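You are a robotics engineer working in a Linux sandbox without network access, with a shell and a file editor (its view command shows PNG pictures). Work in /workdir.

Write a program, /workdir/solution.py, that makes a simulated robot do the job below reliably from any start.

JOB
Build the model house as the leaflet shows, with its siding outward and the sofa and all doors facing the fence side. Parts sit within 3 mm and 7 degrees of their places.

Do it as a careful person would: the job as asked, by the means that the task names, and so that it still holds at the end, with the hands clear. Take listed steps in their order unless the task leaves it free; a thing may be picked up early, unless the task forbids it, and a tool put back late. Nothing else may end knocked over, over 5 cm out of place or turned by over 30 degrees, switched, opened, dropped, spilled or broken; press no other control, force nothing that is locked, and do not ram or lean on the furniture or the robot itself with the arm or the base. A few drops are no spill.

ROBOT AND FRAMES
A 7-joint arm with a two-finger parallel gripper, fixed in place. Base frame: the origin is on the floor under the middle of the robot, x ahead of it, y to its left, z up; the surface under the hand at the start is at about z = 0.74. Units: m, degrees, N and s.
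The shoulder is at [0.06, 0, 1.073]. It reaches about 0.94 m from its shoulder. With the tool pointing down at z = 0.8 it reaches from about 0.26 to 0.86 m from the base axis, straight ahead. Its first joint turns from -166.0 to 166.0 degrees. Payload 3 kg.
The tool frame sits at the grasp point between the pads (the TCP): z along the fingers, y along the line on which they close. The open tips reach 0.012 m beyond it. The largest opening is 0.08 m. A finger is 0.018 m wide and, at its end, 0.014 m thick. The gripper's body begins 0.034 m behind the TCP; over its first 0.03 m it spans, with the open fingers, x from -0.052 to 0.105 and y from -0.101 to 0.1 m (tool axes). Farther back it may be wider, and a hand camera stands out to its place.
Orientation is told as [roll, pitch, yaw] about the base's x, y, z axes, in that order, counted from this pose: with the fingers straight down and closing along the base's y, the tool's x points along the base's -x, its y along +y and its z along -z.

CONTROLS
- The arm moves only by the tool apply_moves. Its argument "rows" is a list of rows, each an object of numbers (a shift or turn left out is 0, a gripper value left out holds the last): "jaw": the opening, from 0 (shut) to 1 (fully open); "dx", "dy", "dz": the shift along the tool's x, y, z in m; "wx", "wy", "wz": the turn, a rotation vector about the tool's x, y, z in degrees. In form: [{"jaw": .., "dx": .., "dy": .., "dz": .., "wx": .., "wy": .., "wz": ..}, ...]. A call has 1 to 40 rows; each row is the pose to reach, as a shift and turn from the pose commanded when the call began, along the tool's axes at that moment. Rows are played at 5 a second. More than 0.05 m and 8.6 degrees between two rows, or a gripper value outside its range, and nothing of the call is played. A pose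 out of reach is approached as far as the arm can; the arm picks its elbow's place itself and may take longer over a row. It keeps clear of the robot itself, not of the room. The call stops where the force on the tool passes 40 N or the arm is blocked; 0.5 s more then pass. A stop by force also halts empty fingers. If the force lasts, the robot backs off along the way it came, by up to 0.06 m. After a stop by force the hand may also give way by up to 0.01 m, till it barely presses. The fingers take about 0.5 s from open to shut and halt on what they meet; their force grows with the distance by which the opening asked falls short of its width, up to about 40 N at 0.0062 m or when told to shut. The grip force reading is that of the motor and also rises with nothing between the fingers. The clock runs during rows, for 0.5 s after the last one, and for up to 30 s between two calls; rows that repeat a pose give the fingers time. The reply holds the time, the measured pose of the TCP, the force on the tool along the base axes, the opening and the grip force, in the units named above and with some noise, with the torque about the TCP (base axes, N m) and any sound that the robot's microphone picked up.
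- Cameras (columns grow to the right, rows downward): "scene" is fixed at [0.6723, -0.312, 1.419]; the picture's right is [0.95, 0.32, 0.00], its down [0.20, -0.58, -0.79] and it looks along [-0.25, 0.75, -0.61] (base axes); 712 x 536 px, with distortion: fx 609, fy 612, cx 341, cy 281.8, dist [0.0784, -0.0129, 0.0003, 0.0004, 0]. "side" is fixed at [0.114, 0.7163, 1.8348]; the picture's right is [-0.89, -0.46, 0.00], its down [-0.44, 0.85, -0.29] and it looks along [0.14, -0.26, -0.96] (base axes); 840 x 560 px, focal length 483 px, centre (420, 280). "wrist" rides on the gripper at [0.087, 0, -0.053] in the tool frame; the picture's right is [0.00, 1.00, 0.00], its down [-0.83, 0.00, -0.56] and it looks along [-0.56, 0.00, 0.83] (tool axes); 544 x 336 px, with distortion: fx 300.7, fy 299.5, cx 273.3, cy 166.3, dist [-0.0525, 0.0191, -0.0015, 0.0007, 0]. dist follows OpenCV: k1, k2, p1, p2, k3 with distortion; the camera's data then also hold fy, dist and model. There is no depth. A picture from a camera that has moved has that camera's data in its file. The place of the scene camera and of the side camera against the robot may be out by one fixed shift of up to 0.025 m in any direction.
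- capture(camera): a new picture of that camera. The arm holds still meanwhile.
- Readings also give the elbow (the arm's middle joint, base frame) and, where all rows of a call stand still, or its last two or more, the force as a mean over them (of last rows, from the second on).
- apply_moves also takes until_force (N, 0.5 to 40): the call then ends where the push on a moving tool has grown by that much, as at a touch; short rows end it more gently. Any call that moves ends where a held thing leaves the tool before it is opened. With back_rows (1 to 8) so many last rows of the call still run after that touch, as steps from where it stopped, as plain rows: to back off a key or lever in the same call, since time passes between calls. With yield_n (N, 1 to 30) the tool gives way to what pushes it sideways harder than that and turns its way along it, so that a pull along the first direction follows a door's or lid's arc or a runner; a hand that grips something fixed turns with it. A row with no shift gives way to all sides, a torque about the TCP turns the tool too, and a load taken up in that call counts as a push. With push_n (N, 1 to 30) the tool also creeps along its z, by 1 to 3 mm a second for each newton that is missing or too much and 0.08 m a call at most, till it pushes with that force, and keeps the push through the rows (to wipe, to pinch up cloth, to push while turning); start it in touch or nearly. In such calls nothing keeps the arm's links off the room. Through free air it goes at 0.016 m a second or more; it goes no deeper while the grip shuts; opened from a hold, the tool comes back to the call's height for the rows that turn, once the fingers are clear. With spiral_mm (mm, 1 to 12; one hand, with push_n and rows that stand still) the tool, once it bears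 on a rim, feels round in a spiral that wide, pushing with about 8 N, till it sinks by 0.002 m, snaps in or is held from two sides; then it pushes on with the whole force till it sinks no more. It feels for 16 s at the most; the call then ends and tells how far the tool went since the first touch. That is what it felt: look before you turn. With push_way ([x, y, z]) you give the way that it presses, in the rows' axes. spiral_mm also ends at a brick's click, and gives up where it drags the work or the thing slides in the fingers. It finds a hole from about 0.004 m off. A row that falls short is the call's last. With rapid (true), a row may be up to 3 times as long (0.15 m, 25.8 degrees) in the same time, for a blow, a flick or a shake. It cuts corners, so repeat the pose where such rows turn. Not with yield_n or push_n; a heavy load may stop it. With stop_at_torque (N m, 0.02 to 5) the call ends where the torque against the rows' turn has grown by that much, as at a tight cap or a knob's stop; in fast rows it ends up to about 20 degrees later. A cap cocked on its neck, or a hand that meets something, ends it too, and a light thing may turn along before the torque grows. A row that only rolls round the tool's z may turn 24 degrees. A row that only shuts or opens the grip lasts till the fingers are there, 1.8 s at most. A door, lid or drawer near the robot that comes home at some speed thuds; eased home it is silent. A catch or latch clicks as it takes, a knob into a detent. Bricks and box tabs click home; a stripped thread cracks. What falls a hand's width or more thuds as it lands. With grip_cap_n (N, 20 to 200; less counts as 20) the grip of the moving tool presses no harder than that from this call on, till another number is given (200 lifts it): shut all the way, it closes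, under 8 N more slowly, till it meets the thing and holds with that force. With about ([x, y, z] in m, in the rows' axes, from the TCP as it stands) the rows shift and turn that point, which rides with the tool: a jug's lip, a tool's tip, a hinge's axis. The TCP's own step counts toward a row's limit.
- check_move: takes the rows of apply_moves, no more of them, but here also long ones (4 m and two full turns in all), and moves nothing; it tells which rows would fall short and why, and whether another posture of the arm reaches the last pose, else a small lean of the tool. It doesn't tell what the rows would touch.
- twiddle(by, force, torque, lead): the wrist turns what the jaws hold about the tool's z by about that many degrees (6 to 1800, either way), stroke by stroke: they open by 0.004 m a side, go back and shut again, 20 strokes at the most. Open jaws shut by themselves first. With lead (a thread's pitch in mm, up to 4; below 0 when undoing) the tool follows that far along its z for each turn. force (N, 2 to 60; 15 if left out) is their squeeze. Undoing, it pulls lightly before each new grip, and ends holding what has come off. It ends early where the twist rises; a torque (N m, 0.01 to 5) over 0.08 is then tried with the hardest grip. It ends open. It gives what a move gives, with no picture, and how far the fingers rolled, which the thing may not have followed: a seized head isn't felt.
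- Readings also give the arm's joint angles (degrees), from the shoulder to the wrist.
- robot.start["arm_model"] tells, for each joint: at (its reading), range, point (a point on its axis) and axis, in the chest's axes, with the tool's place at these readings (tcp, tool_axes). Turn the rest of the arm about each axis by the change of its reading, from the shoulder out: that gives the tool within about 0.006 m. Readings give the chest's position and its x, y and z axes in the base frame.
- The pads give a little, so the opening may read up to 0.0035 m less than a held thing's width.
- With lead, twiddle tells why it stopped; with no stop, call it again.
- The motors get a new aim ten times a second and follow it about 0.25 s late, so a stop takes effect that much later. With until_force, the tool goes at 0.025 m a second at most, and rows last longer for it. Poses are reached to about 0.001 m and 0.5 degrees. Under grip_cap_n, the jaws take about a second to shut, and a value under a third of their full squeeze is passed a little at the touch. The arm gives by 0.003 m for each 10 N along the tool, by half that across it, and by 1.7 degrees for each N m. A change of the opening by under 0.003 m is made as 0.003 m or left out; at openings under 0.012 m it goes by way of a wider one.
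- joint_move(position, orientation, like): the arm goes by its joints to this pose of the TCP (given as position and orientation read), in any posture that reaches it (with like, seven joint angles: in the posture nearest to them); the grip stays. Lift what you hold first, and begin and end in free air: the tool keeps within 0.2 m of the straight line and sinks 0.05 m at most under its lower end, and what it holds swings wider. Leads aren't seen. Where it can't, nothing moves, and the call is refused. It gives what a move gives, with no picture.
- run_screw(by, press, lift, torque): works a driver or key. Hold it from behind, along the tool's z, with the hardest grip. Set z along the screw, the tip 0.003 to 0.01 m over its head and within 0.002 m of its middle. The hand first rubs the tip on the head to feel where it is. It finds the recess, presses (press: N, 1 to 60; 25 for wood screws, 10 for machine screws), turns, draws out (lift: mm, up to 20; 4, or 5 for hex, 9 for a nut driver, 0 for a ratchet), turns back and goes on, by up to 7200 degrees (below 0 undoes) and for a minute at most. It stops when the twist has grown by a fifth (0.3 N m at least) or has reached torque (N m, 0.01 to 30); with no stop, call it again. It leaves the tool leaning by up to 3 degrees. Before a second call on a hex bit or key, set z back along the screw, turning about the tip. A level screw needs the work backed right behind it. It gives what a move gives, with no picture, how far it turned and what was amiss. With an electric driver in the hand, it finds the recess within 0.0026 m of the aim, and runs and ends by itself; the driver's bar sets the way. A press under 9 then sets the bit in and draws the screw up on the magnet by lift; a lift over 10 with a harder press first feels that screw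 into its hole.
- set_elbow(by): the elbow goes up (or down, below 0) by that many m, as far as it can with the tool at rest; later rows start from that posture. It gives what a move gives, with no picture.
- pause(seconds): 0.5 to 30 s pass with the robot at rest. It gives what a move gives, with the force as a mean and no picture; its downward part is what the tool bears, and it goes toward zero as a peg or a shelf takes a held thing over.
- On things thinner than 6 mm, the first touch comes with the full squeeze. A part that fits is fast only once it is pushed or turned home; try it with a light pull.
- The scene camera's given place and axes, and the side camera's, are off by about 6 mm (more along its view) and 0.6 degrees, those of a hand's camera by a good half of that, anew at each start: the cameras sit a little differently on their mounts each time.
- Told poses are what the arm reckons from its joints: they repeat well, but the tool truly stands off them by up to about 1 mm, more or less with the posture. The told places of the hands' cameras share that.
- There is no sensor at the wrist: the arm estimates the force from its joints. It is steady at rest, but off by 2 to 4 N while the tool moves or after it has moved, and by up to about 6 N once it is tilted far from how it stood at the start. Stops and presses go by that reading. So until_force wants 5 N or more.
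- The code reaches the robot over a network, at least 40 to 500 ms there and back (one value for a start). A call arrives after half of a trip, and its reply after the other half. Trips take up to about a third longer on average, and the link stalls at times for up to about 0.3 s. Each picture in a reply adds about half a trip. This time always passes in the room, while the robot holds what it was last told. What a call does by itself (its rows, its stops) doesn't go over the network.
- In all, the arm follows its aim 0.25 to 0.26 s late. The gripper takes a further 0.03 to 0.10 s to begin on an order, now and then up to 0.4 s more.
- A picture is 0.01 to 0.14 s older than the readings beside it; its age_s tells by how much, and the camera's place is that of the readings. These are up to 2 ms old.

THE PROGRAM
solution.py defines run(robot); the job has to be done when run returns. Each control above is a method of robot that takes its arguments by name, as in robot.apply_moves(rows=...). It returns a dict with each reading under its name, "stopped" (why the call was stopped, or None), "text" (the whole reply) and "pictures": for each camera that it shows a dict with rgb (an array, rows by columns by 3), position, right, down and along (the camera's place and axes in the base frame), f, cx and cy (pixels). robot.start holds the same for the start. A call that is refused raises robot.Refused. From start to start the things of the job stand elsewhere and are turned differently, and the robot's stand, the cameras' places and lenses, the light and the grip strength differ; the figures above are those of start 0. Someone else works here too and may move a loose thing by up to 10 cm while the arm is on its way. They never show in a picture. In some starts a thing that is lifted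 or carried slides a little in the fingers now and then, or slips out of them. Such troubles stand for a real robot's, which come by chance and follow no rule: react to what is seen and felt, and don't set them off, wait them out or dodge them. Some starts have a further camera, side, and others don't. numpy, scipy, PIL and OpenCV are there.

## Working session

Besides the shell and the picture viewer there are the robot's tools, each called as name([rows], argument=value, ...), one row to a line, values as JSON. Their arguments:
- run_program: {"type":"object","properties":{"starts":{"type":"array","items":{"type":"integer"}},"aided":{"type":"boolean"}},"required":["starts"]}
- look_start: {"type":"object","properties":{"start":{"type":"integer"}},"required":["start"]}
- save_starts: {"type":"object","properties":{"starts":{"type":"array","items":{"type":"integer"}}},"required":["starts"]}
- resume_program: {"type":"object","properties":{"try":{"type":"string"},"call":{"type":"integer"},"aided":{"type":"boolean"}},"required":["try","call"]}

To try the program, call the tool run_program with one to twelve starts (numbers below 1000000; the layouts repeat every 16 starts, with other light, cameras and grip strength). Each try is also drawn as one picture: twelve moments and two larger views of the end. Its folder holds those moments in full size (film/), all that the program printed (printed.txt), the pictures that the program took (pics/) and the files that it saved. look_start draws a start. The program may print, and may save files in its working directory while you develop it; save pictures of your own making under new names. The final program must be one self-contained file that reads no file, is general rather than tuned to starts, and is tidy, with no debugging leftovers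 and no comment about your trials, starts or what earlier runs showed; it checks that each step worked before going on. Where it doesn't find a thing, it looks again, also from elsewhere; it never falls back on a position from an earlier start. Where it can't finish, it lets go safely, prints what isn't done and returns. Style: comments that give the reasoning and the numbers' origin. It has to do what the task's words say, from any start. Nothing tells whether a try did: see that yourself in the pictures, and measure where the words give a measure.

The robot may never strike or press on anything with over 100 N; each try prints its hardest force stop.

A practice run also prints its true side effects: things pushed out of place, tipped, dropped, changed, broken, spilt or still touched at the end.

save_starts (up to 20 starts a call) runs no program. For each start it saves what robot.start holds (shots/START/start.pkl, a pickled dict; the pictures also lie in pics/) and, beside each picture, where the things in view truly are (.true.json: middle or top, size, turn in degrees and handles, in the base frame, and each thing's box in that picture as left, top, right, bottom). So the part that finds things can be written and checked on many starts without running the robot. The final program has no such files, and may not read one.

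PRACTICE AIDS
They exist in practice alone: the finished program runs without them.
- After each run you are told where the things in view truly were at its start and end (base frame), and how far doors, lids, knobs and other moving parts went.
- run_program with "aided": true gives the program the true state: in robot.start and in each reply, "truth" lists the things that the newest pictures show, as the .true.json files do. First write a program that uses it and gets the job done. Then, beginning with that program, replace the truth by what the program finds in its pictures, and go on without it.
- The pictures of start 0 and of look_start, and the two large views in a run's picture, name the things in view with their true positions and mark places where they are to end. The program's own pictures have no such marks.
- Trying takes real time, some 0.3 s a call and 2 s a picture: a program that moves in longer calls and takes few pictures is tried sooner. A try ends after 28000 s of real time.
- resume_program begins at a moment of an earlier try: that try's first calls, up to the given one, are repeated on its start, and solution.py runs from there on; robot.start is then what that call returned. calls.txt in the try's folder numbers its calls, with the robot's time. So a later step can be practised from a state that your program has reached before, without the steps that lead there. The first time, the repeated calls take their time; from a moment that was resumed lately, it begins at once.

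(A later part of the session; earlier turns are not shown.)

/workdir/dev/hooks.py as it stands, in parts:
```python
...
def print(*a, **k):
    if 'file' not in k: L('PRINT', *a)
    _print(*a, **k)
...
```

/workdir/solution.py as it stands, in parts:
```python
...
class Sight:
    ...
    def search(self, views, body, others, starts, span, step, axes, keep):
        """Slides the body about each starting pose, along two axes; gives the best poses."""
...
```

View /workdir/runs/045_start294/film.png

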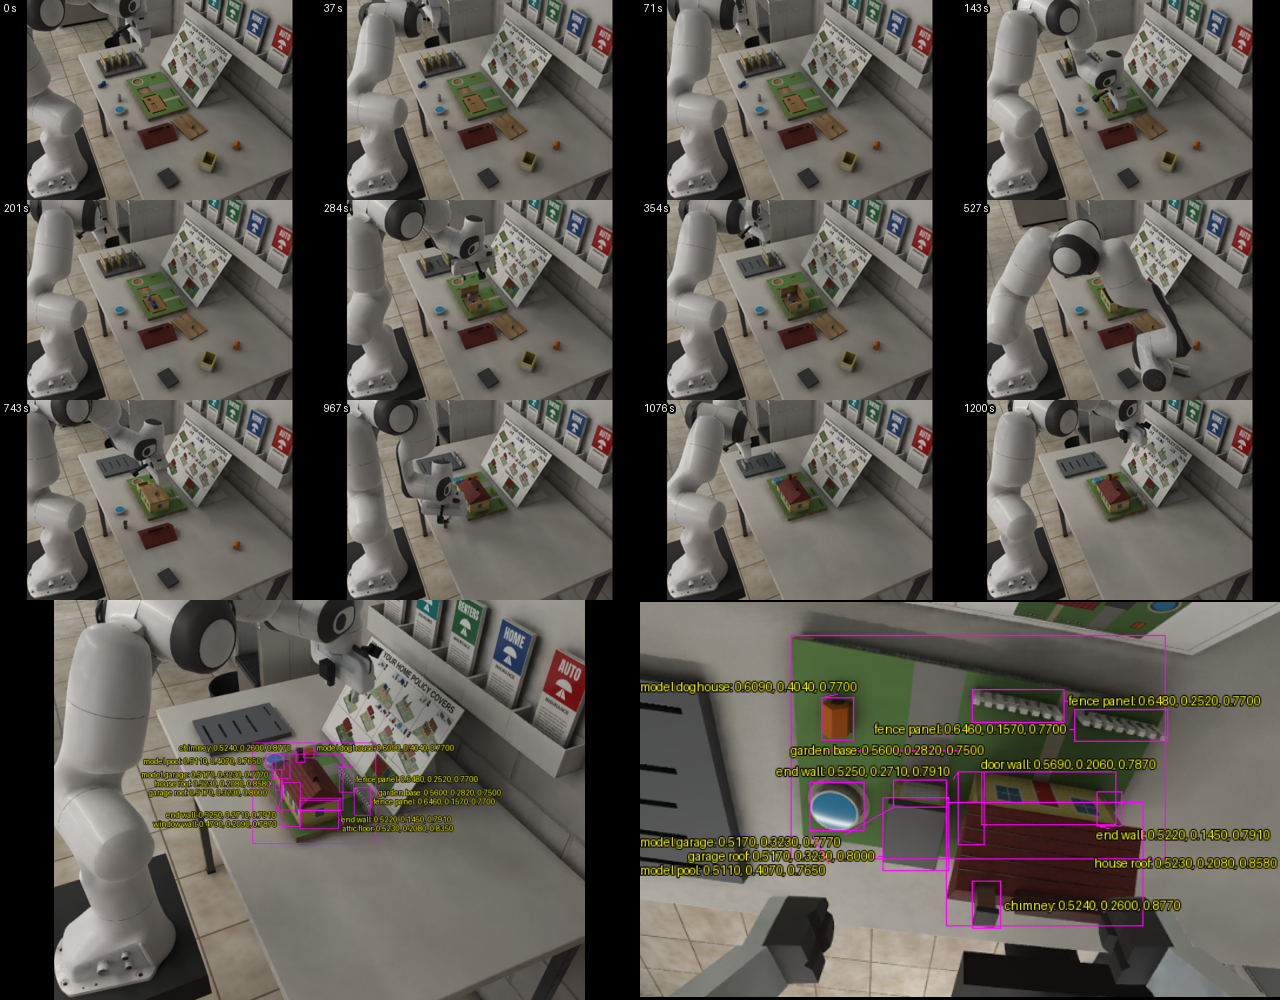

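run_program(starts=[296,297,298,299,300,301], aided=false)

```text
start 296: the program ran to its end; ended at 1508 s after 613 calls; force stops 0; side effects: none; picture: runs/046_start296/film.png
truly, at the start (base frame, m): garden base middle [0.292, 0.506, 0.75], turned -45.0 degrees; end wall middle [0.006, 0.606, 0.789], turned -44.0 degrees; end wall middle [0.037, 0.639, 0.789], turned -44.0 degrees; window wall middle [0.068, 0.671, 0.785], turned -44.0 degrees; door wall middle [-0.025, 0.574, 0.785], turned -44.0 degrees; fence panel middle [0.082, 0.752, 0.768], turned -44.0 degrees; fence panel middle [0.147, 0.69, 0.768], turned -44.0 degrees; model sofa middle [-0.071, 0.526, 0.753], turned -111.0 degrees; model water heater middle [0.12, 0.399, 0.763], turned -135.0 degrees; attic floor middle [0.509, 0.352, 0.753], turned -40.0 degrees; house roof middle [0.431, 0.219, 0.768], turned -45.0 degrees; chimney middle [0.293, 0.166, 0.761], turned -56.0 degrees; model garage middle [0.673, 0.279, 0.762], turned 134.0 degrees; garage roof middle [0.626, 0.154, 0.748], turned 64.0 degrees; model pool middle [0.259, 0.275, 0.75], turned -70.0 degrees; model doghouse middle [0.772, 0.309, 0.755], turned -23.0 degrees
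truly, at the end (base frame, m): garden base middle [0.29, 0.503, 0.75], turned -45.0 degrees; end wall middle [0.219, 0.626, 0.791], turned -135.0 degrees; end wall middle [0.307, 0.537, 0.791], turned 44.0 degrees; window wall middle [0.295, 0.613, 0.787], turned 135.0 degrees; door wall middle [0.231, 0.55, 0.787], turned -46.0 degrees; fence panel middle [0.208, 0.461, 0.77], turned -46.0 degrees; fence panel middle [0.142, 0.528, 0.77], turned -45.0 degrees; model sofa middle [0.256, 0.6, 0.768], turned -45.0 degrees; attic floor middle [0.263, 0.582, 0.835], turned -45.0 degrees; house roof middle [0.264, 0.581, 0.858], turned -45.0 degrees; chimney middle [0.3, 0.545, 0.877], turned -46.0 degrees; model garage middle [0.351, 0.506, 0.777], turned -45.0 degrees; garage roof middle [0.351, 0.506, 0.8], turned 134.0 degrees; model pool middle [0.415, 0.451, 0.765], turned 0.0 degrees; model doghouse middle [0.345, 0.383, 0.77], turned -45.0 degrees; leaflet middle [0.492, 0.648, 0.873], turned -45.0 degrees
sofa: it slipped out of the fingers
garage: it slipped out of the fingers
attic floor: it slipped out of the fingers
doghouse: it slipped out of the fingers
The house is built.

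start 297: the program ran to its end; ended at 1000 s after 399 calls; force stops 0; side effects: none; picture: runs/046_start297/film.png
truly, at the start (base frame, m): garden base middle [0.5, 0.178, 0.75], turned 94.0 degrees; end wall middle [0.481, 0.501, 0.789], turned -82.0 degrees; end wall middle [0.526, 0.508, 0.789], turned -82.0 degrees; window wall middle [0.57, 0.515, 0.785], turned -82.0 degrees; door wall middle [0.437, 0.495, 0.785], turned -82.0 degrees; fence panel middle [0.631, 0.569, 0.768], turned -82.0 degrees; fence panel middle [0.644, 0.48, 0.768], turned -82.0 degrees; model sofa middle [0.274, 0.476, 0.753], turned 40.0 degrees; model water heater middle [0.297, 0.004, 0.763], turned 137.0 degrees; attic floor middle [0.558, -0.084, 0.753], turned -91.0 degrees; house roof middle [0.412, -0.089, 0.768], turned -85.0 degrees; chimney middle [0.308, -0.1, 0.761], turned 132.0 degrees; model garage middle [0.539, -0.308, 0.762], turned 116.0 degrees; garage roof middle [0.387, -0.264, 0.748], turned -63.0 degrees; model pool middle [0.309, 0.15, 0.75], turned -14.0 degrees; model doghouse middle [0.602, -0.188, 0.755], turned -113.0 degrees
truly, at the end (base frame, m): garden base middle [0.499, 0.177, 0.75], turned 94.0 degrees; end wall middle [0.475, 0.037, 0.791], turned 4.0 degrees; end wall middle [0.465, 0.162, 0.791], turned -176.0 degrees; window wall middle [0.425, 0.096, 0.787], turned -86.0 degrees; door wall middle [0.515, 0.103, 0.787], turned 94.0 degrees; fence panel middle [0.596, 0.062, 0.77], turned -86.0 degrees; fence panel middle [0.589, 0.155, 0.77], turned 94.0 degrees; model sofa middle [0.464, 0.08, 0.768], turned 94.0 degrees; model water heater middle [0.453, 0.132, 0.776], turned 122.0 degrees; attic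 floor middle [0.47, 0.099, 0.835], turned -86.0 degrees; house roof middle [0.47, 0.099, 0.858], turned 94.0 degrees; chimney middle [0.467, 0.151, 0.877], turned -176.0 degrees; model garage middle [0.452, 0.213, 0.777], turned 94.0 degrees; garage roof middle [0.452, 0.213, 0.8], turned -86.0 degrees; model pool middle [0.438, 0.296, 0.765], turned 42.0 degrees; model doghouse middle [0.535, 0.303, 0.77], turned 93.0 degrees
The house is built.

start 298: the program ran to its end; ended at 1190 s after 497 calls; force stops 0; side effects: none; picture: runs/046_start298/film.png
truly, at the start (base frame, m): garden base middle [0.487, 0.083, 0.75], turned -77.0 degrees; end wall middle [0.422, 0.399, 0.789], turned -76.0 degrees; end wall middle [0.466, 0.41, 0.789], turned -76.0 degrees; window wall middle [0.51, 0.422, 0.785], turned -76.0 degrees; door wall middle [0.379, 0.388, 0.785], turned -76.0 degrees; fence panel middle [0.564, 0.482, 0.768], turned -76.0 degrees; fence panel middle [0.587, 0.395, 0.768], turned -76.0 degrees; model sofa middle [0.269, 0.438, 0.753], turned 121.0 degrees; model water heater middle [0.28, 0.045, 0.763], turned 54.0 degrees; attic floor middle [0.597, -0.217, 0.753], turned -71.0 degrees; house roof middle [0.405, -0.204, 0.768], turned -94.0 degrees; chimney middle [0.499, -0.209, 0.761], turned -120.0 degrees; model garage middle [0.631, -0.353, 0.762], turned 102.0 degrees; garage roof middle [0.296, -0.351, 0.748], turned 163.0 degrees; model pool middle [0.295, -0.221, 0.75], turned 105.0 degrees; model doghouse middle [0.465, -0.335, 0.755], turned 141.0 degrees
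truly, at the end (base frame, m): garden base middle [0.484, 0.082, 0.75], turned -77.0 degrees; end wall middle [0.487, 0.225, 0.791], turned -167.0 degrees; end wall middle [0.516, 0.102, 0.791], turned 13.0 degrees; window wall middle [0.545, 0.174, 0.787], turned 103.0 degrees; door wall middle [0.458, 0.153, 0.787], turned -77.0 degrees; fence panel middle [0.392, 0.09, 0.77], turned -77.0 degrees; fence panel middle [0.371, 0.181, 0.77], turned -77.0 degrees; model water heater middle [0.523, 0.133, 0.776], turned 49.0 degrees; attic floor middle [0.502, 0.164, 0.835], turned 103.0 degrees; house roof middle [0.502, 0.164, 0.858], turned -77.0 degrees; chimney middle [0.513, 0.113, 0.877], turned -77.0 degrees; model garage middle [0.537, 0.054, 0.777], turned -77.0 degrees; garage roof middle [0.537, 0.053, 0.8], turned -77.0 degrees; model pool middle [0.562, -0.027, 0.765], turned -121.0 degrees; model doghouse middle [0.468, -0.049, 0.77], turned -77.0 degrees; leaflet middle [0.778, 0.175, 0.873], turned -88.0 degrees
right wall: it slipped out of the fingers
garage: it doesn't seem to sit right
pool: it slipped out of the fingers
The house is built.

start 299: the program ran to its end; ended at 1268 s after 487 calls; force stops 0; side effects: none; picture: runs/046_start299/film.png
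truly, at the start (base frame, m): garden base middle [0.559, 0.143, 0.75], turned -84.0 degrees; end wall middle [0.539, 0.456, 0.789], turned -75.0 degrees; end wall middle [0.583, 0.467, 0.789], turned -75.0 degrees; window wall middle [0.627, 0.479, 0.785], turned -75.0 degrees; door wall middle [0.496, 0.444, 0.785], turned -75.0 degrees; fence panel middle [0.681, 0.54, 0.768], turned -75.0 degrees; fence panel middle [0.704, 0.453, 0.768], turned -75.0 degrees; model sofa middle [0.39, 0.18, 0.753], turned -38.0 degrees; model water heater middle [0.384, 0.055, 0.763], turned 114.0 degrees; attic floor middle [0.714, -0.352, 0.753], turned 47.0 degrees; house roof middle [0.532, -0.172, 0.768], turned -100.0 degrees; chimney middle [0.736, -0.173, 0.761], turned -156.0 degrees; model garage middle [0.391, -0.247, 0.762], turned 74.0 degrees; garage roof middle [0.525, -0.361, 0.748], turned -94.0 degrees; model pool middle [0.416, -0.149, 0.75], turned 111.0 degrees; model doghouse middle [0.814, -0.142, 0.755], turned -100.0 degrees
truly, at the end (base frame, m): garden base middle [0.559, 0.143, 0.75], turned -84.0 degrees; end wall middle [0.58, 0.283, 0.791], turned -175.0 degrees; end wall middle [0.592, 0.158, 0.791], turned 5.0 degrees; window wall middle [0.631, 0.225, 0.787], turned 95.0 degrees; door wall middle [0.542, 0.217, 0.787], turned -85.0 degrees; fence panel middle [0.46, 0.256, 0.77], turned -84.0 degrees; fence panel middle [0.469, 0.162, 0.77], turned -85.0 degrees; model sofa middle [0.592, 0.239, 0.768], turned -84.0 degrees; attic floor middle [0.586, 0.221, 0.835], turned 96.0 degrees; house roof middle [0.586, 0.221, 0.858], turned -84.0 degrees; chimney middle [0.591, 0.169, 0.877], turned -175.0 degrees; model garage middle [0.608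, 0.107, 0.777], turned -84.0 degrees; garage roof middle [0.608, 0.107, 0.8], turned -84.0 degrees; model pool middle [0.623, 0.024, 0.765], turned -152.0 degrees; model doghouse middle [0.526, 0.014, 0.77], turned -84.0 degrees; leaflet middle [0.825, 0.117, 0.873], turned -95.0 degrees
garage roof: it slipped out of the fingers
left fence: it slipped out of the fingers
left fence: it doesn't seem to sit right
The house is built.

start 300: the program ran to its end; ended at 981 s after 417 calls; force stops 0; side effects: none; picture: runs/046_start300/film.png
truly, at the start (base frame, m): garden base middle [0.272, 0.536, 0.75], turned -47.0 degrees; end wall middle [-0.035, 0.734, 0.789], turned -64.0 degrees; end wall middle [0.006, 0.754, 0.789], turned -64.0 degrees; window wall middle [0.046, 0.774, 0.785], turned -64.0 degrees; door wall middle [-0.075, 0.714, 0.785], turned -64.0 degrees; fence panel middle [0.087, 0.845, 0.768], turned -64.0 degrees; fence panel middle [0.127, 0.764, 0.768], turned -64.0 degrees; model sofa middle [-0.094, 0.603, 0.753], turned 61.0 degrees; model water heater middle [0.377, 0.081, 0.763], turned 117.0 degrees; attic floor middle [0.534, 0.359, 0.753], turned -44.0 degrees; house roof middle [0.392, 0.225, 0.768], turned -150.0 degrees; chimney middle [0.269, 0.316, 0.761], turned -137.0 degrees; model garage middle [0.621, 0.107, 0.762], turned 58.0 degrees; garage roof middle [0.464, 0.098, 0.748], turned -106.0 degrees; model pool middle [0.11, 0.458, 0.75], turned -147.0 degrees; model doghouse middle [0.618, 0.415, 0.755], turned 129.0 degrees
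truly, at the end (base frame, m): garden base middle [0.272, 0.534, 0.75], turned -47.0 degrees; end wall middle [0.205, 0.659, 0.791], turned -137.0 degrees; end wall middle [0.29, 0.566, 0.791], turned 43.0 degrees; window wall middle [0.281, 0.643, 0.787], turned 133.0 degrees; door wall middle [0.215, 0.582, 0.787], turned -48.0 degrees; fence panel middle [0.125, 0.565, 0.77], turned 133.0 degrees; fence panel middle [0.188, 0.495, 0.77], turned -48.0 degrees; model sofa middle [0.241, 0.632, 0.768], turned -47.0 degrees; model water heater middle [0.28, 0.597, 0.776], turned 171.0 degrees; attic floor middle [0.247, 0.613, 0.835], turned -48.0 degrees; house roof middle [0.247, 0.613, 0.858], turned -48.0 degrees; chimney middle [0.282, 0.574, 0.877], turned -136.0 degrees; model garage middle [0.332, 0.535, 0.777], turned -48.0 degrees; garage roof middle [0.332, 0.535, 0.8], turned -48.0 degrees; model pool middle [0.395, 0.477, 0.765], turned -116.0 degrees; model doghouse middle [0.323, 0.412, 0.77], turned -47.0 degrees
pool: it isn't where it was
The house is built.

start 301: the program ran to its end; ended at 1017 s after 375 calls; force stops 0; side effects: none; picture: runs/046_start301/film.png
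truly, at the start (base frame, m): garden base middle [0.305, 0.425, 0.75], turned -45.0 degrees; end wall middle [0.101, 0.659, 0.789], turned -19.0 degrees; end wall middle [0.116, 0.702, 0.789], turned -19.0 degrees; window wall middle [0.131, 0.744, 0.785], turned -19.0 degrees; door wall middle [0.086, 0.617, 0.785], turned -19.0 degrees; fence panel middle [0.111, 0.823, 0.768], turned -19.0 degrees; fence panel middle [0.196, 0.793, 0.768], turned -19.0 degrees; model sofa middle [0.118, 0.315, 0.753], turned -15.0 degrees; model water heater middle [0.145, 0.376, 0.763], turned 62.0 degrees; attic floor middle [0.6, 0.28, 0.753], turned -37.0 degrees; house roof middle [0.456, 0.2, 0.768], turned -50.0 degrees; chimney middle [0.208, 0.275, 0.761], turned 46.0 degrees; model garage middle [0.291, 0.181, 0.762], turned 33.0 degrees; garage roof middle [0.602, 0.011, 0.748], turned -37.0 degrees; model pool middle [0.042, 0.496, 0.75], turned 165.0 degrees; model doghouse middle [0.49, 0.481, 0.755], turned 31.0 degrees
truly, at the end (base frame, m): garden base middle [0.304, 0.425, 0.75], turned -45.0 degrees; end wall middle [0.231, 0.547, 0.791], turned -135.0 degrees; end wall middle [0.32, 0.458, 0.791], turned 45.0 degrees; window wall middle [0.307, 0.535, 0.787], turned 135.0 degrees; door wall middle [0.244, 0.471, 0.787], turned -45.0 degrees; fence panel middle [0.155, 0.448, 0.77], turned -45.0 degrees; fence panel middle [0.223, 0.382, 0.77], turned -44.0 degrees; model sofa middle [0.268, 0.521, 0.768], turned -44.0 degrees; model water heater middle [0.309, 0.488, 0.776], turned 66.0 degrees; attic floor middle [0.275, 0.503, 0.835], turned 135.0 degrees; house roof middle [0.275, 0.502, 0.858], turned -45.0 degrees; chimney middle [0.312, 0.465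, 0.877], turned 45.0 degrees; model garage middle [0.364, 0.428, 0.777], turned -45.0 degrees; garage roof middle [0.364, 0.428, 0.8], turned 135.0 degrees; model pool middle [0.428, 0.375, 0.765], turned -163.0 degrees; model doghouse middle [0.361, 0.306, 0.77], turned -45.0 degrees
The house is built.
```

```bash
cd /workdir; grep -n -i -E "truth|trial|debug|pickle|open\(|imwrite|imread|np\.save|np\.load|sleep|TODO|start [0-9]|earlier run|runs? showed" solution.py; sed -n 1,60p solution.py; wc -l src/*
```

```text
820:            trial, sums = body.moved(start), np.zeros((4, len(grid)))
822:                distance = np.linalg.norm(apply(self.in_camera(view, trial), body.shape.middle))
825:                _, edge_points, _, normal = self.outline(view, trial, others, spacing=1.5 + 2.5 * slack)
826:                spot_points, paints = self.spots_in_view(view, trial, others)
"""Builds the model house from its kit, in the order of the leaflet.

Every part has a measured model. The hand camera is calibrated on the base, and the models are
fitted to its pictures: first to find everything, then before each grasp, in the fingers over the
place, and after letting go. Grasps and ways are chosen so that the whole hand has room, and each
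part is felt in with a few newtons. One that was moved, has slipped out or doesn't sit is looked
for anew; if it has fallen, it is pushed or lifted clear, and turned over on the table as needed.
"""

import contextlib
import functools
import itertools

import cv2
import numpy as np
from scipy import ndimage
from scipy.sparse.csgraph import dijkstra
from scipy.spatial import ConvexHull, cKDTree
from scipy.spatial.transform import Rotation

MM = 1e-3
X, Y, Z = np.eye(3)


# ---------------------------------------------------------------- poses
# A pose is a 4 x 4 matrix; lengths are in m and angles in degrees.

def pose(p=(0, 0, 0), rot=np.eye(3)):
    out = np.eye(4)
    out[:3, :3], out[:3, 3] = rot, p
    return out


def shift(x=0.0, y=0.0, z=0.0):
    return pose((x, y, z))


def turn(axis, degrees):
    return pose(rot=cv2.Rodrigues(unit(axis) * np.radians(degrees))[0])


def flat(x, y, z, yaw):
    return shift(x, y, z) @ turn(Z, yaw)


def inv(a):
    return pose(-a[:3, :3].T @ a[:3, 3], a[:3, :3].T)


def apply(a, points):
    return np.asarray(points, float) @ a[:3, :3].T + a[:3, 3]


def unit(v):
    v = np.asarray(v, float)
    return v / np.maximum(np.linalg.norm(v, axis=-1, keepdims=True), 1e-12)


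def yaw_of(a):
    return np.degrees(np.arctan2(a[1, 0], a[0, 0]))
   218 src/a_geom.py
   341 src/b_kit.py
   285 src/c_view.py
   112 src/d_find.py
   221 src/d_trace.py
   211 src/e_arm.py
   326 src/f_plan.py
    94 src/g_move.py
   228 src/h_survey.py
   205 src/h_track.py
   116 src/i_a_push.py
   318 src/i_build.py
  2675 total
```

```bash
cd /workdir; cat > /tmp/e46.txt <<'EOF'
296| garden base middle [0.29, 0.503, 0.75], turned -45.0 degrees; end wall middle [0.219, 0.626, 0.791], turned -135.0 degrees; end wall middle [0.307, 0.537, 0.791], turned 44.0 degrees; window wall middle [0.295, 0.613, 0.787], turned 135.0 degrees; door wall middle [0.231, 0.55, 0.787], turned -46.0 degrees; fence panel middle [0.208, 0.461, 0.77], turned -46.0 degrees; fence panel middle [0.142, 0.528, 0.77], turned -45.0 degrees; model sofa middle [0.256, 0.6, 0.768], turned -45.0 degrees; attic floor middle [0.263, 0.582, 0.835], turned -45.0 degrees; house roof middle [0.264, 0.581, 0.858], turned -45.0 degrees; chimney middle [0.3, 0.545, 0.877], turned -46.0 degrees; model garage middle [0.351, 0.506, 0.777], turned -45.0 degrees; garage roof middle [0.351, 0.506, 0.8], turned 134.0 degrees; model pool middle [0.415, 0.451, 0.765], turned 0.0 degrees; model doghouse middle [0.345, 0.383, 0.77], turned -45.0 degrees
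297| garden base middle [0.499, 0.177, 0.75], turned 94.0 degrees; end wall middle [0.475, 0.037, 0.791], turned 4.0 degrees; end wall middle [0.465, 0.162, 0.791], turned -176.0 degrees; window wall middle [0.425, 0.096, 0.787], turned -86.0 degrees; door wall middle [0.515, 0.103, 0.787], turned 94.0 degrees; fence panel middle [0.596, 0.062, 0.77], turned -86.0 degrees; fence panel middle [0.589, 0.155, 0.77], turned 94.0 degrees; model sofa middle [0.464, 0.08, 0.768], turned 94.0 degrees; model water heater middle [0.453, 0.132, 0.776], turned 122.0 degrees; attic floor middle [0.47, 0.099, 0.835], turned -86.0 degrees; house roof middle [0.47, 0.099, 0.858], turned 94.0 degrees; chimney middle [0.467, 0.151, 0.877], turned -176.0 degrees; model garage middle [0.452, 0.213, 0.777], turned 94.0 degrees; garage roof middle [0.452, 0.213, 0.8], turned -86.0 degrees; model pool middle [0.438, 0.296, 0.765], turned 42.0 degrees; model doghouse middle [0.535, 0.303, 0.77], turned 93.0 degrees
298| garden base middle [0.484, 0.082, 0.75], turned -77.0 degrees; end wall middle [0.487, 0.225, 0.791], turned -167.0 degrees; end wall middle [0.516, 0.102, 0.791], turned 13.0 degrees; window wall middle [0.545, 0.174, 0.787], turned 103.0 degrees; door wall middle [0.458, 0.153, 0.787], turned -77.0 degrees; fence panel middle [0.392, 0.09, 0.77], turned -77.0 degrees; fence panel middle [0.371, 0.181, 0.77], turned -77.0 degrees; model water heater middle [0.523, 0.133, 0.776], turned 49.0 degrees; attic floor middle [0.502, 0.164, 0.835], turned 103.0 degrees; house roof middle [0.502, 0.164, 0.858], turned -77.0 degrees; chimney middle [0.513, 0.113, 0.877], turned -77.0 degrees; model garage middle [0.537, 0.054, 0.777], turned -77.0 degrees; garage roof middle [0.537, 0.053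, 0.8], turned -77.0 degrees; model pool middle [0.562, -0.027, 0.765], turned -121.0 degrees; model doghouse middle [0.468, -0.049, 0.77], turned -77.0 degrees
299| garden base middle [0.559, 0.143, 0.75], turned -84.0 degrees; end wall middle [0.58, 0.283, 0.791], turned -175.0 degrees; end wall middle [0.592, 0.158, 0.791], turned 5.0 degrees; window wall middle [0.631, 0.225, 0.787], turned 95.0 degrees; door wall middle [0.542, 0.217, 0.787], turned -85.0 degrees; fence panel middle [0.46, 0.256, 0.77], turned -84.0 degrees; fence panel middle [0.469, 0.162, 0.77], turned -85.0 degrees; model sofa middle [0.592, 0.239, 0.768], turned -84.0 degrees; attic floor middle [0.586, 0.221, 0.835], turned 96.0 degrees; house roof middle [0.586, 0.221, 0.858], turned -84.0 degrees; chimney middle [0.591, 0.169, 0.877], turned -175.0 degrees; model garage middle [0.608, 0.107, 0.777], turned -84.0 degrees; garage roof middle [0.608, 0.107, 0.8], turned -84.0 degrees; model pool middle [0.623, 0.024, 0.765], turned -152.0 degrees; model doghouse middle [0.526, 0.014, 0.77], turned -84.0 degrees
300| garden base middle [0.272, 0.534, 0.75], turned -47.0 degrees; end wall middle [0.205, 0.659, 0.791], turned -137.0 degrees; end wall middle [0.29, 0.566, 0.791], turned 43.0 degrees; window wall middle [0.281, 0.643, 0.787], turned 133.0 degrees; door wall middle [0.215, 0.582, 0.787], turned -48.0 degrees; fence panel middle [0.125, 0.565, 0.77], turned 133.0 degrees; fence panel middle [0.188, 0.495, 0.77], turned -48.0 degrees; model sofa middle [0.241, 0.632, 0.768], turned -47.0 degrees; model water heater middle [0.28, 0.597, 0.776], turned 171.0 degrees; attic floor middle [0.247, 0.613, 0.835], turned -48.0 degrees; house roof middle [0.247, 0.613, 0.858], turned -48.0 degrees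; chimney middle [0.282, 0.574, 0.877], turned -136.0 degrees; model garage middle [0.332, 0.535, 0.777], turned -48.0 degrees; garage roof middle [0.332, 0.535, 0.8], turned -48.0 degrees; model pool middle [0.395, 0.477, 0.765], turned -116.0 degrees; model doghouse middle [0.323, 0.412, 0.77], turned -47.0 degrees
301| garden base middle [0.304, 0.425, 0.75], turned -45.0 degrees; end wall middle [0.231, 0.547, 0.791], turned -135.0 degrees; end wall middle [0.32, 0.458, 0.791], turned 45.0 degrees; window wall middle [0.307, 0.535, 0.787], turned 135.0 degrees; door wall middle [0.244, 0.471, 0.787], turned -45.0 degrees; fence panel middle [0.155, 0.448, 0.77], turned -45.0 degrees; fence panel middle [0.223, 0.382, 0.77], turned -44.0 degrees; model sofa middle [0.268, 0.521, 0.768], turned -44.0 degrees; model water heater middle [0.309, 0.488, 0.776], turned 66.0 degrees; attic floor middle [0.275, 0.503, 0.835], turned 135.0 degrees; house roof middle [0.275, 0.502, 0.858], turned -45.0 degrees; chimney middle [0.312, 0.465, 0.877], turned 45.0 degrees; model garage middle [0.364, 0.428, 0.777], turned -45.0 degrees; garage roof middle [0.364, 0.428, 0.8], turned 135.0 degrees; model pool middle [0.428, 0.375, 0.765], turned -163.0 degrees; model doghouse middle [0.361, 0.306, 0.77], turned -45.0 degrees
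EOF
python dev/check_end.py < /tmp/e46.txt
for s in 296 298 299; do ls runs/046_start$s/pics | grep -c wrist.png; done; ls runs/046_start296/pics | head -8; cat dev/mont.py
python - <<'EOF'
import glob, cv2, numpy as np
for s in (296, 298, 299):
    fs = sorted(glob.glob(f'/workdir/runs/046_start{s}/pics/*wrist.png'))
    n = len(fs); sel = fs[int(n*.2):int(n*.62)]
    sel = sel[::max(1, len(sel)//48)][:56]
    ims = []
    for f in sel:
        im = cv2.resize(cv2.imread(f), (218, 134)); cv2.putText(im, f.split('/')[-1][:3], (2, 14), 0, .5, (0, 255, 255), 1); ims.append(im)
    while len(ims) % 7: ims.append(ims[0]*0)
    cv2.imwrite(f'/tmp/m{s}.png', np.vstack([np.hstack(ims[i:i+7]) for i in range(0, len(ims), 7)]))
EOF
```

```text
296 14 parts; worst xy 1.6 mm (house roof), z 0 mm, turn 1 deg
297 15 parts; worst xy 1.4 mm (model doghouse), z 0 mm, turn 1 deg
298 14 parts; worst xy 1.3 mm (house roof), z 0 mm, turn 0 deg
299 14 parts; worst xy 1.2 mm (model doghouse), z 0 mm, turn 1 deg
300 15 parts; worst xy 1.2 mm (door wall), z 0 mm, turn 1 deg
301 15 parts; worst xy 1.1 mm (chimney), z 0 mm, turn 1 deg
195
153
148
000_scene.json
000_scene.png
000_side.json
000_side.png
000_wrist.json
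000_wrist.png
002_wrist.json
002_wrist.png
import cv2,glob,sys,pickle,numpy as np
# mont.py out scale cols rot files...
out,sc,cols,rot=sys.argv[1],float(sys.argv[2]),int(sys.argv[3]),int(sys.argv[4])
ims=[]
for f in sys.argv[5:]:
    if f.endswith('.pkl'):
        d=pickle.load(open(f,'rb')); p=list(d['pictures'].values())[0] if 'pictures' in d else d; im=np.ascontiguousarray(p['rgb'][:,:,::-1])
    else: im=cv2.imread(f)
    if rot: im=cv2.rotate(im,cv2.ROTATE_180)
    im=cv2.resize(im,None,fx=sc,fy=sc,interpolation=cv2.INTER_CUBIC if sc>=1 else cv2.INTER_AREA)
    cv2.putText(im,f.split('/')[-1],(5,15),0,0.5,(0,255,255),1)
    ims.append(im)
h=max(i.shape[0] for i in ims);w=max(i.shape[1] for i in ims)
rows=-(-len(ims)//cols)
M=np.zeros((rows*h,cols*w,3),np.uint8)
for k,i in enumerate(ims): M[k//cols*h:k//cols*h+i.shape[0],k%cols*w:k%cols*w+i.shape[1]]=i
cv2.imwrite(out,M)
```

View /tmp/m296.png

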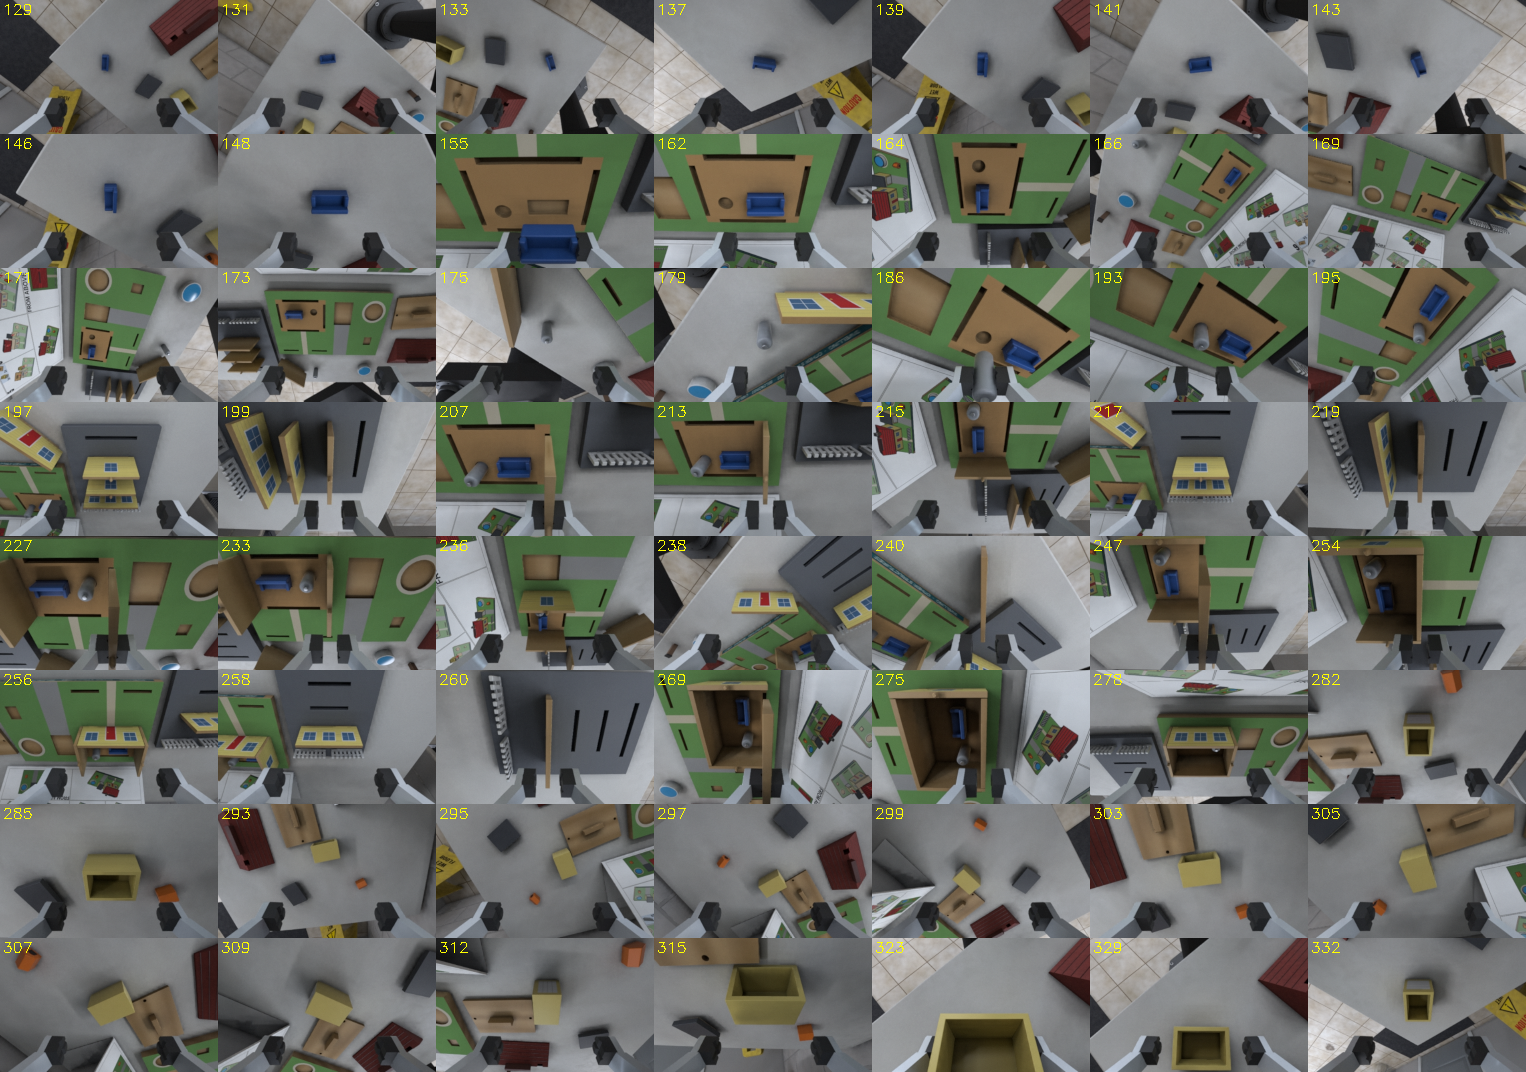

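View /tmp/m298.png

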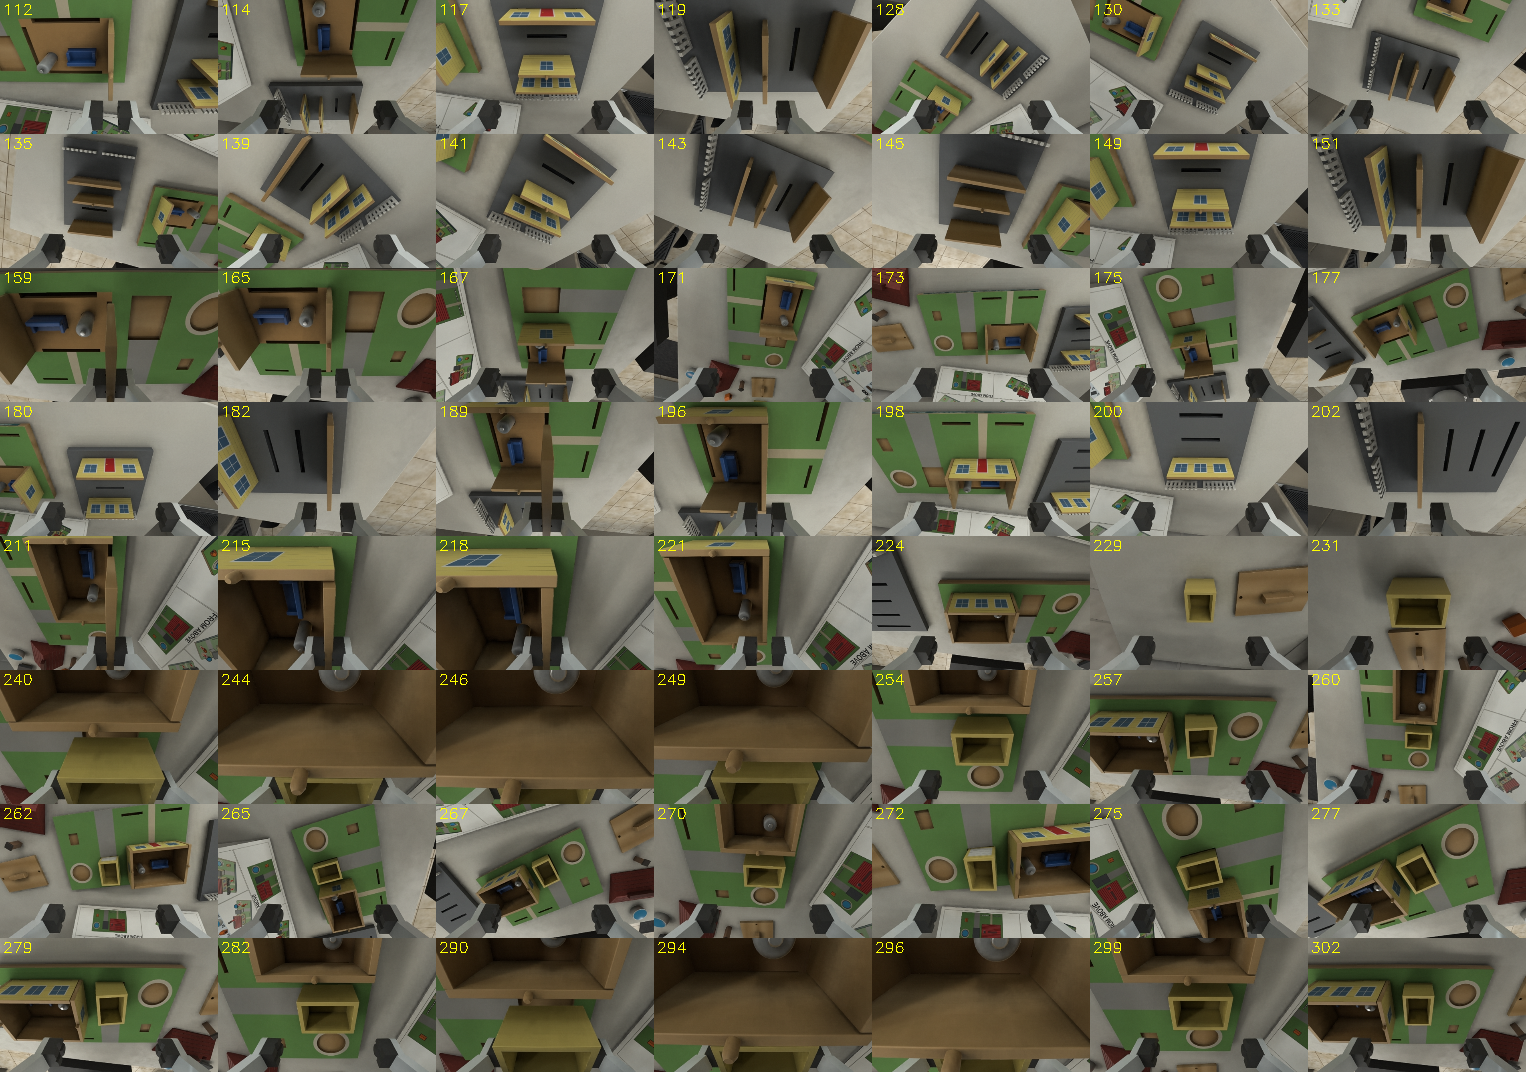

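View /tmp/m299.png

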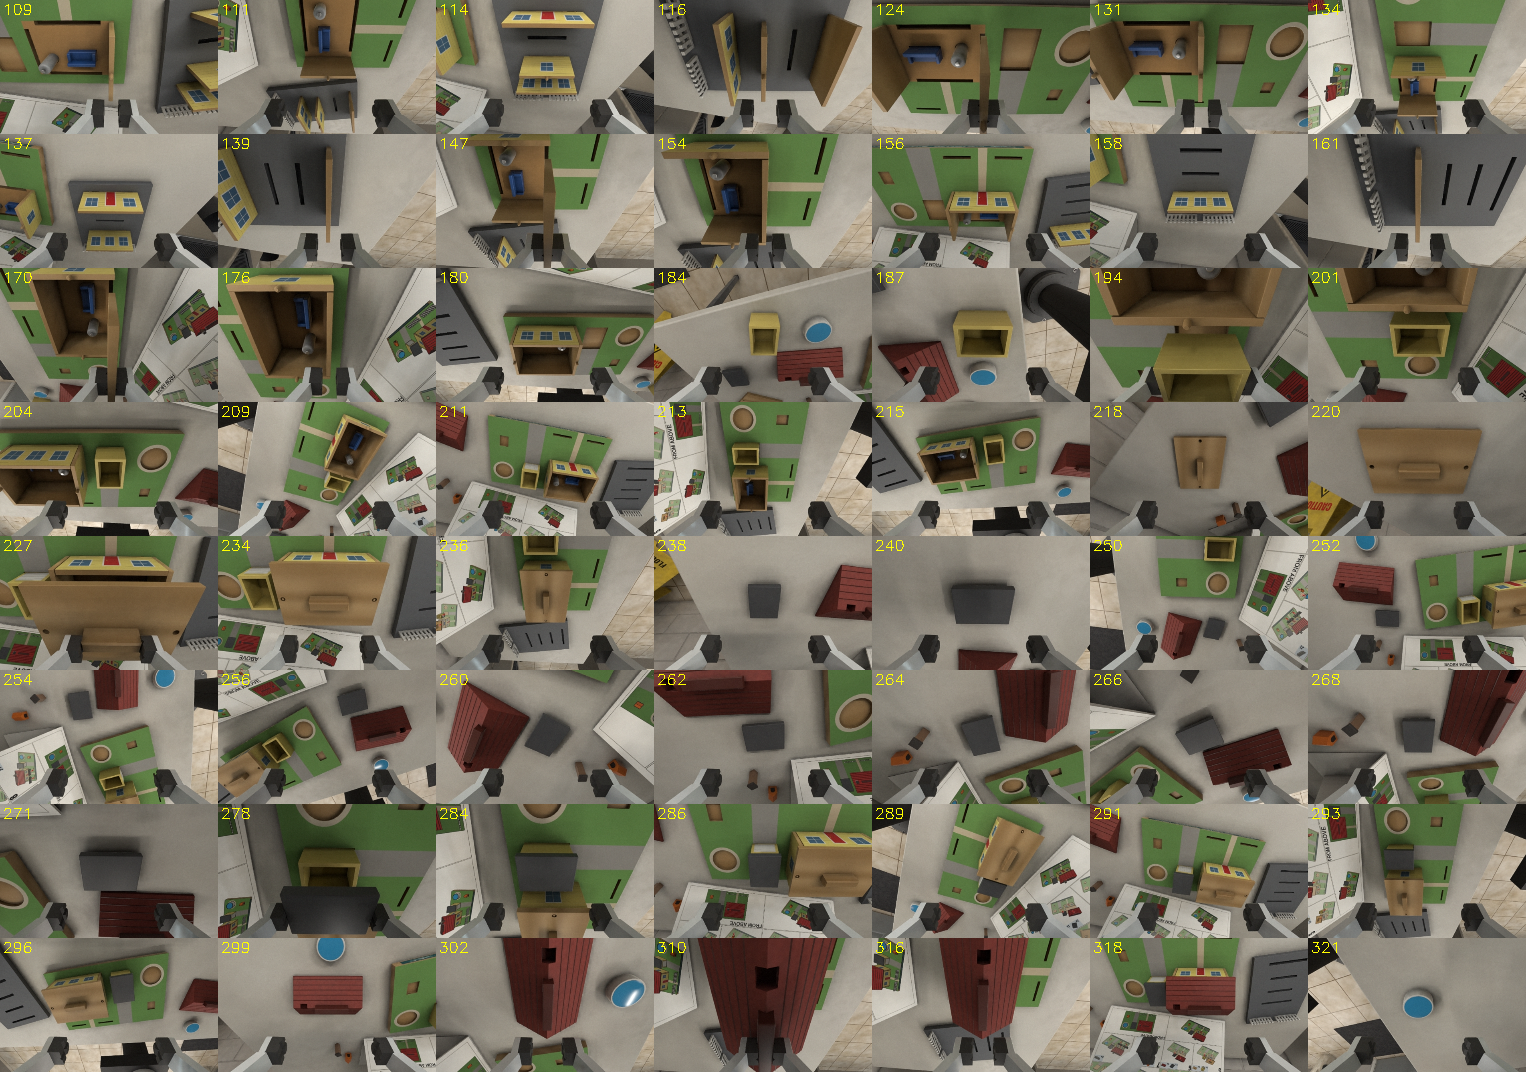

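```bash
cd /workdir; cmp solution.py runs/046_start301/solution.py && cmp solution.py runs/044_start284/solution.py && echo "same file in all 18 tries"; python - <<'EOF'
import ast, tokenize, re
src = open('/workdir/solution.py').read()
texts = [(t.start[0], t.string) for t in tokenize.generate_tokens(open('/workdir/solution.py').readline) if t.type == tokenize.COMMENT]
for n in ast.walk(ast.parse(src)):
    if isinstance(n, (ast.FunctionDef, ast.ClassDef, ast.Module)) and ast.get_docstring(n):
        texts.append((getattr(n, 'lineno', 0), ast.get_docstring(n)))
for l, t in sorted(texts):
    if re.search(r'\b(starts?|runs?|tries|trial|practice|layouts?|earlier|showed)\b', t, re.I): print(l, t[:200])
EOF
grep -n "print(" solution.py; tail -45 solution.py; cat runs/04[456]_start*/printed.txt | sed 's/^[^:]*: //' | sort | uniq -c; grep -l "slipped out" runs/04[456]_start*/printed.txt | wc -l
```

```text
same file in all 18 tries
514 Where a part is to go (mm, degrees), in the frame of what carries it.

entry: how far above its place the part is when it starts to fit in.
lead_in: the way down to there, as (shift along the part, he
567 # Its true place differs at each start and is measured, see Sight.mount.
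1241 The tool's twist and lean (two angles) against the arm's own direction.

The twist is counted so that it never runs through the last joint's stop.
1274 A step went wrong; the next try starts from what is seen then.
1599 One carry: from a start to an end, with one grasp.
1608 All grasps on a part in one pose, for leaving it and for taking it.

Their costs start as cheap lower bounds, and are made true on demand. Those that
are like one of the failed tool poses (to about 15
1938 # Its rim is pale on pale, so it need only stand out from the other tries.
2335 The poses that the tool can start from; first those that are upright and square.
2403 Does a step; tells how many tries that took.
2414:                print(f"{step.name}: {trouble}")
2693:        print(f"Stopped: {trouble}.")
2697:    print("Not done: " + ", ".join(missing) if missing else "The house is built.")
            if place.seat < height() < inside:
                self.arm.go([raised(self.arm.aim, -height() - 2.5 * MM)], row=1.2 * MM, until_force=PUSH)
            # One that is in but twice goes no deeper may sit lower in the fingers; the last look tells.
            if height() < place.seat or (tries > 1 and height() < inside):
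                return self.leave(place, hold)
        raise Trouble("it doesn't go in")

    def leave(self, place, hold):
        name, carrier = self.held.name, self.used.get(place.carrier)
        self.put(self.held.moved(self.goal(place) @ hold.like, False), carrier)
        self.held = None
        self.let_go(hold.opening)
        views = [self.arm.look()] + self.side_view(name, self.arm.aim)
        if carrier:
            self.see_carrier(views, carrier)
        if not (np.allclose(place.rest, place.settled) and self.seen_at(views, name, place)):
            self.lose(name)
            if carrier:
                raise Trouble("it doesn't seem to sit right")
            self.find_again(name, place)   # on the table it may well have fallen over, or was meant to

    def finish(self):
        """Leaves nothing in the fingers and the hand well clear."""
        arm = self.arm
        with contextlib.suppress(Trouble):
            if self.held and arm.gripping:
                self.put_aside()
        with contextlib.suppress(Trouble):
            if self.held and arm.gripping:
                self.lower()
        with contextlib.suppress(Trouble):
            arm.go([raised(arm.aim, max(0, self.table + 0.25 - arm.aim[2, 3]))])


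def run(robot):
    builder = Builder(robot)
    try:
        builder.survey()
        builder.build()
    except (Trouble, robot.Refused) as trouble:
        print(f"Stopped: {trouble}.")
    finally:
        builder.finish()
    missing = [step.name for step in STEPS if step not in builder.done]
    print("Not done: " + ", ".join(missing) if missing else "The house is built.")
     18 The house is built.
      3 it doesn't seem to sit right
      5 it isn't where it was
     15 it slipped out of the fingers
      1 the jaws didn't close on it
8
```

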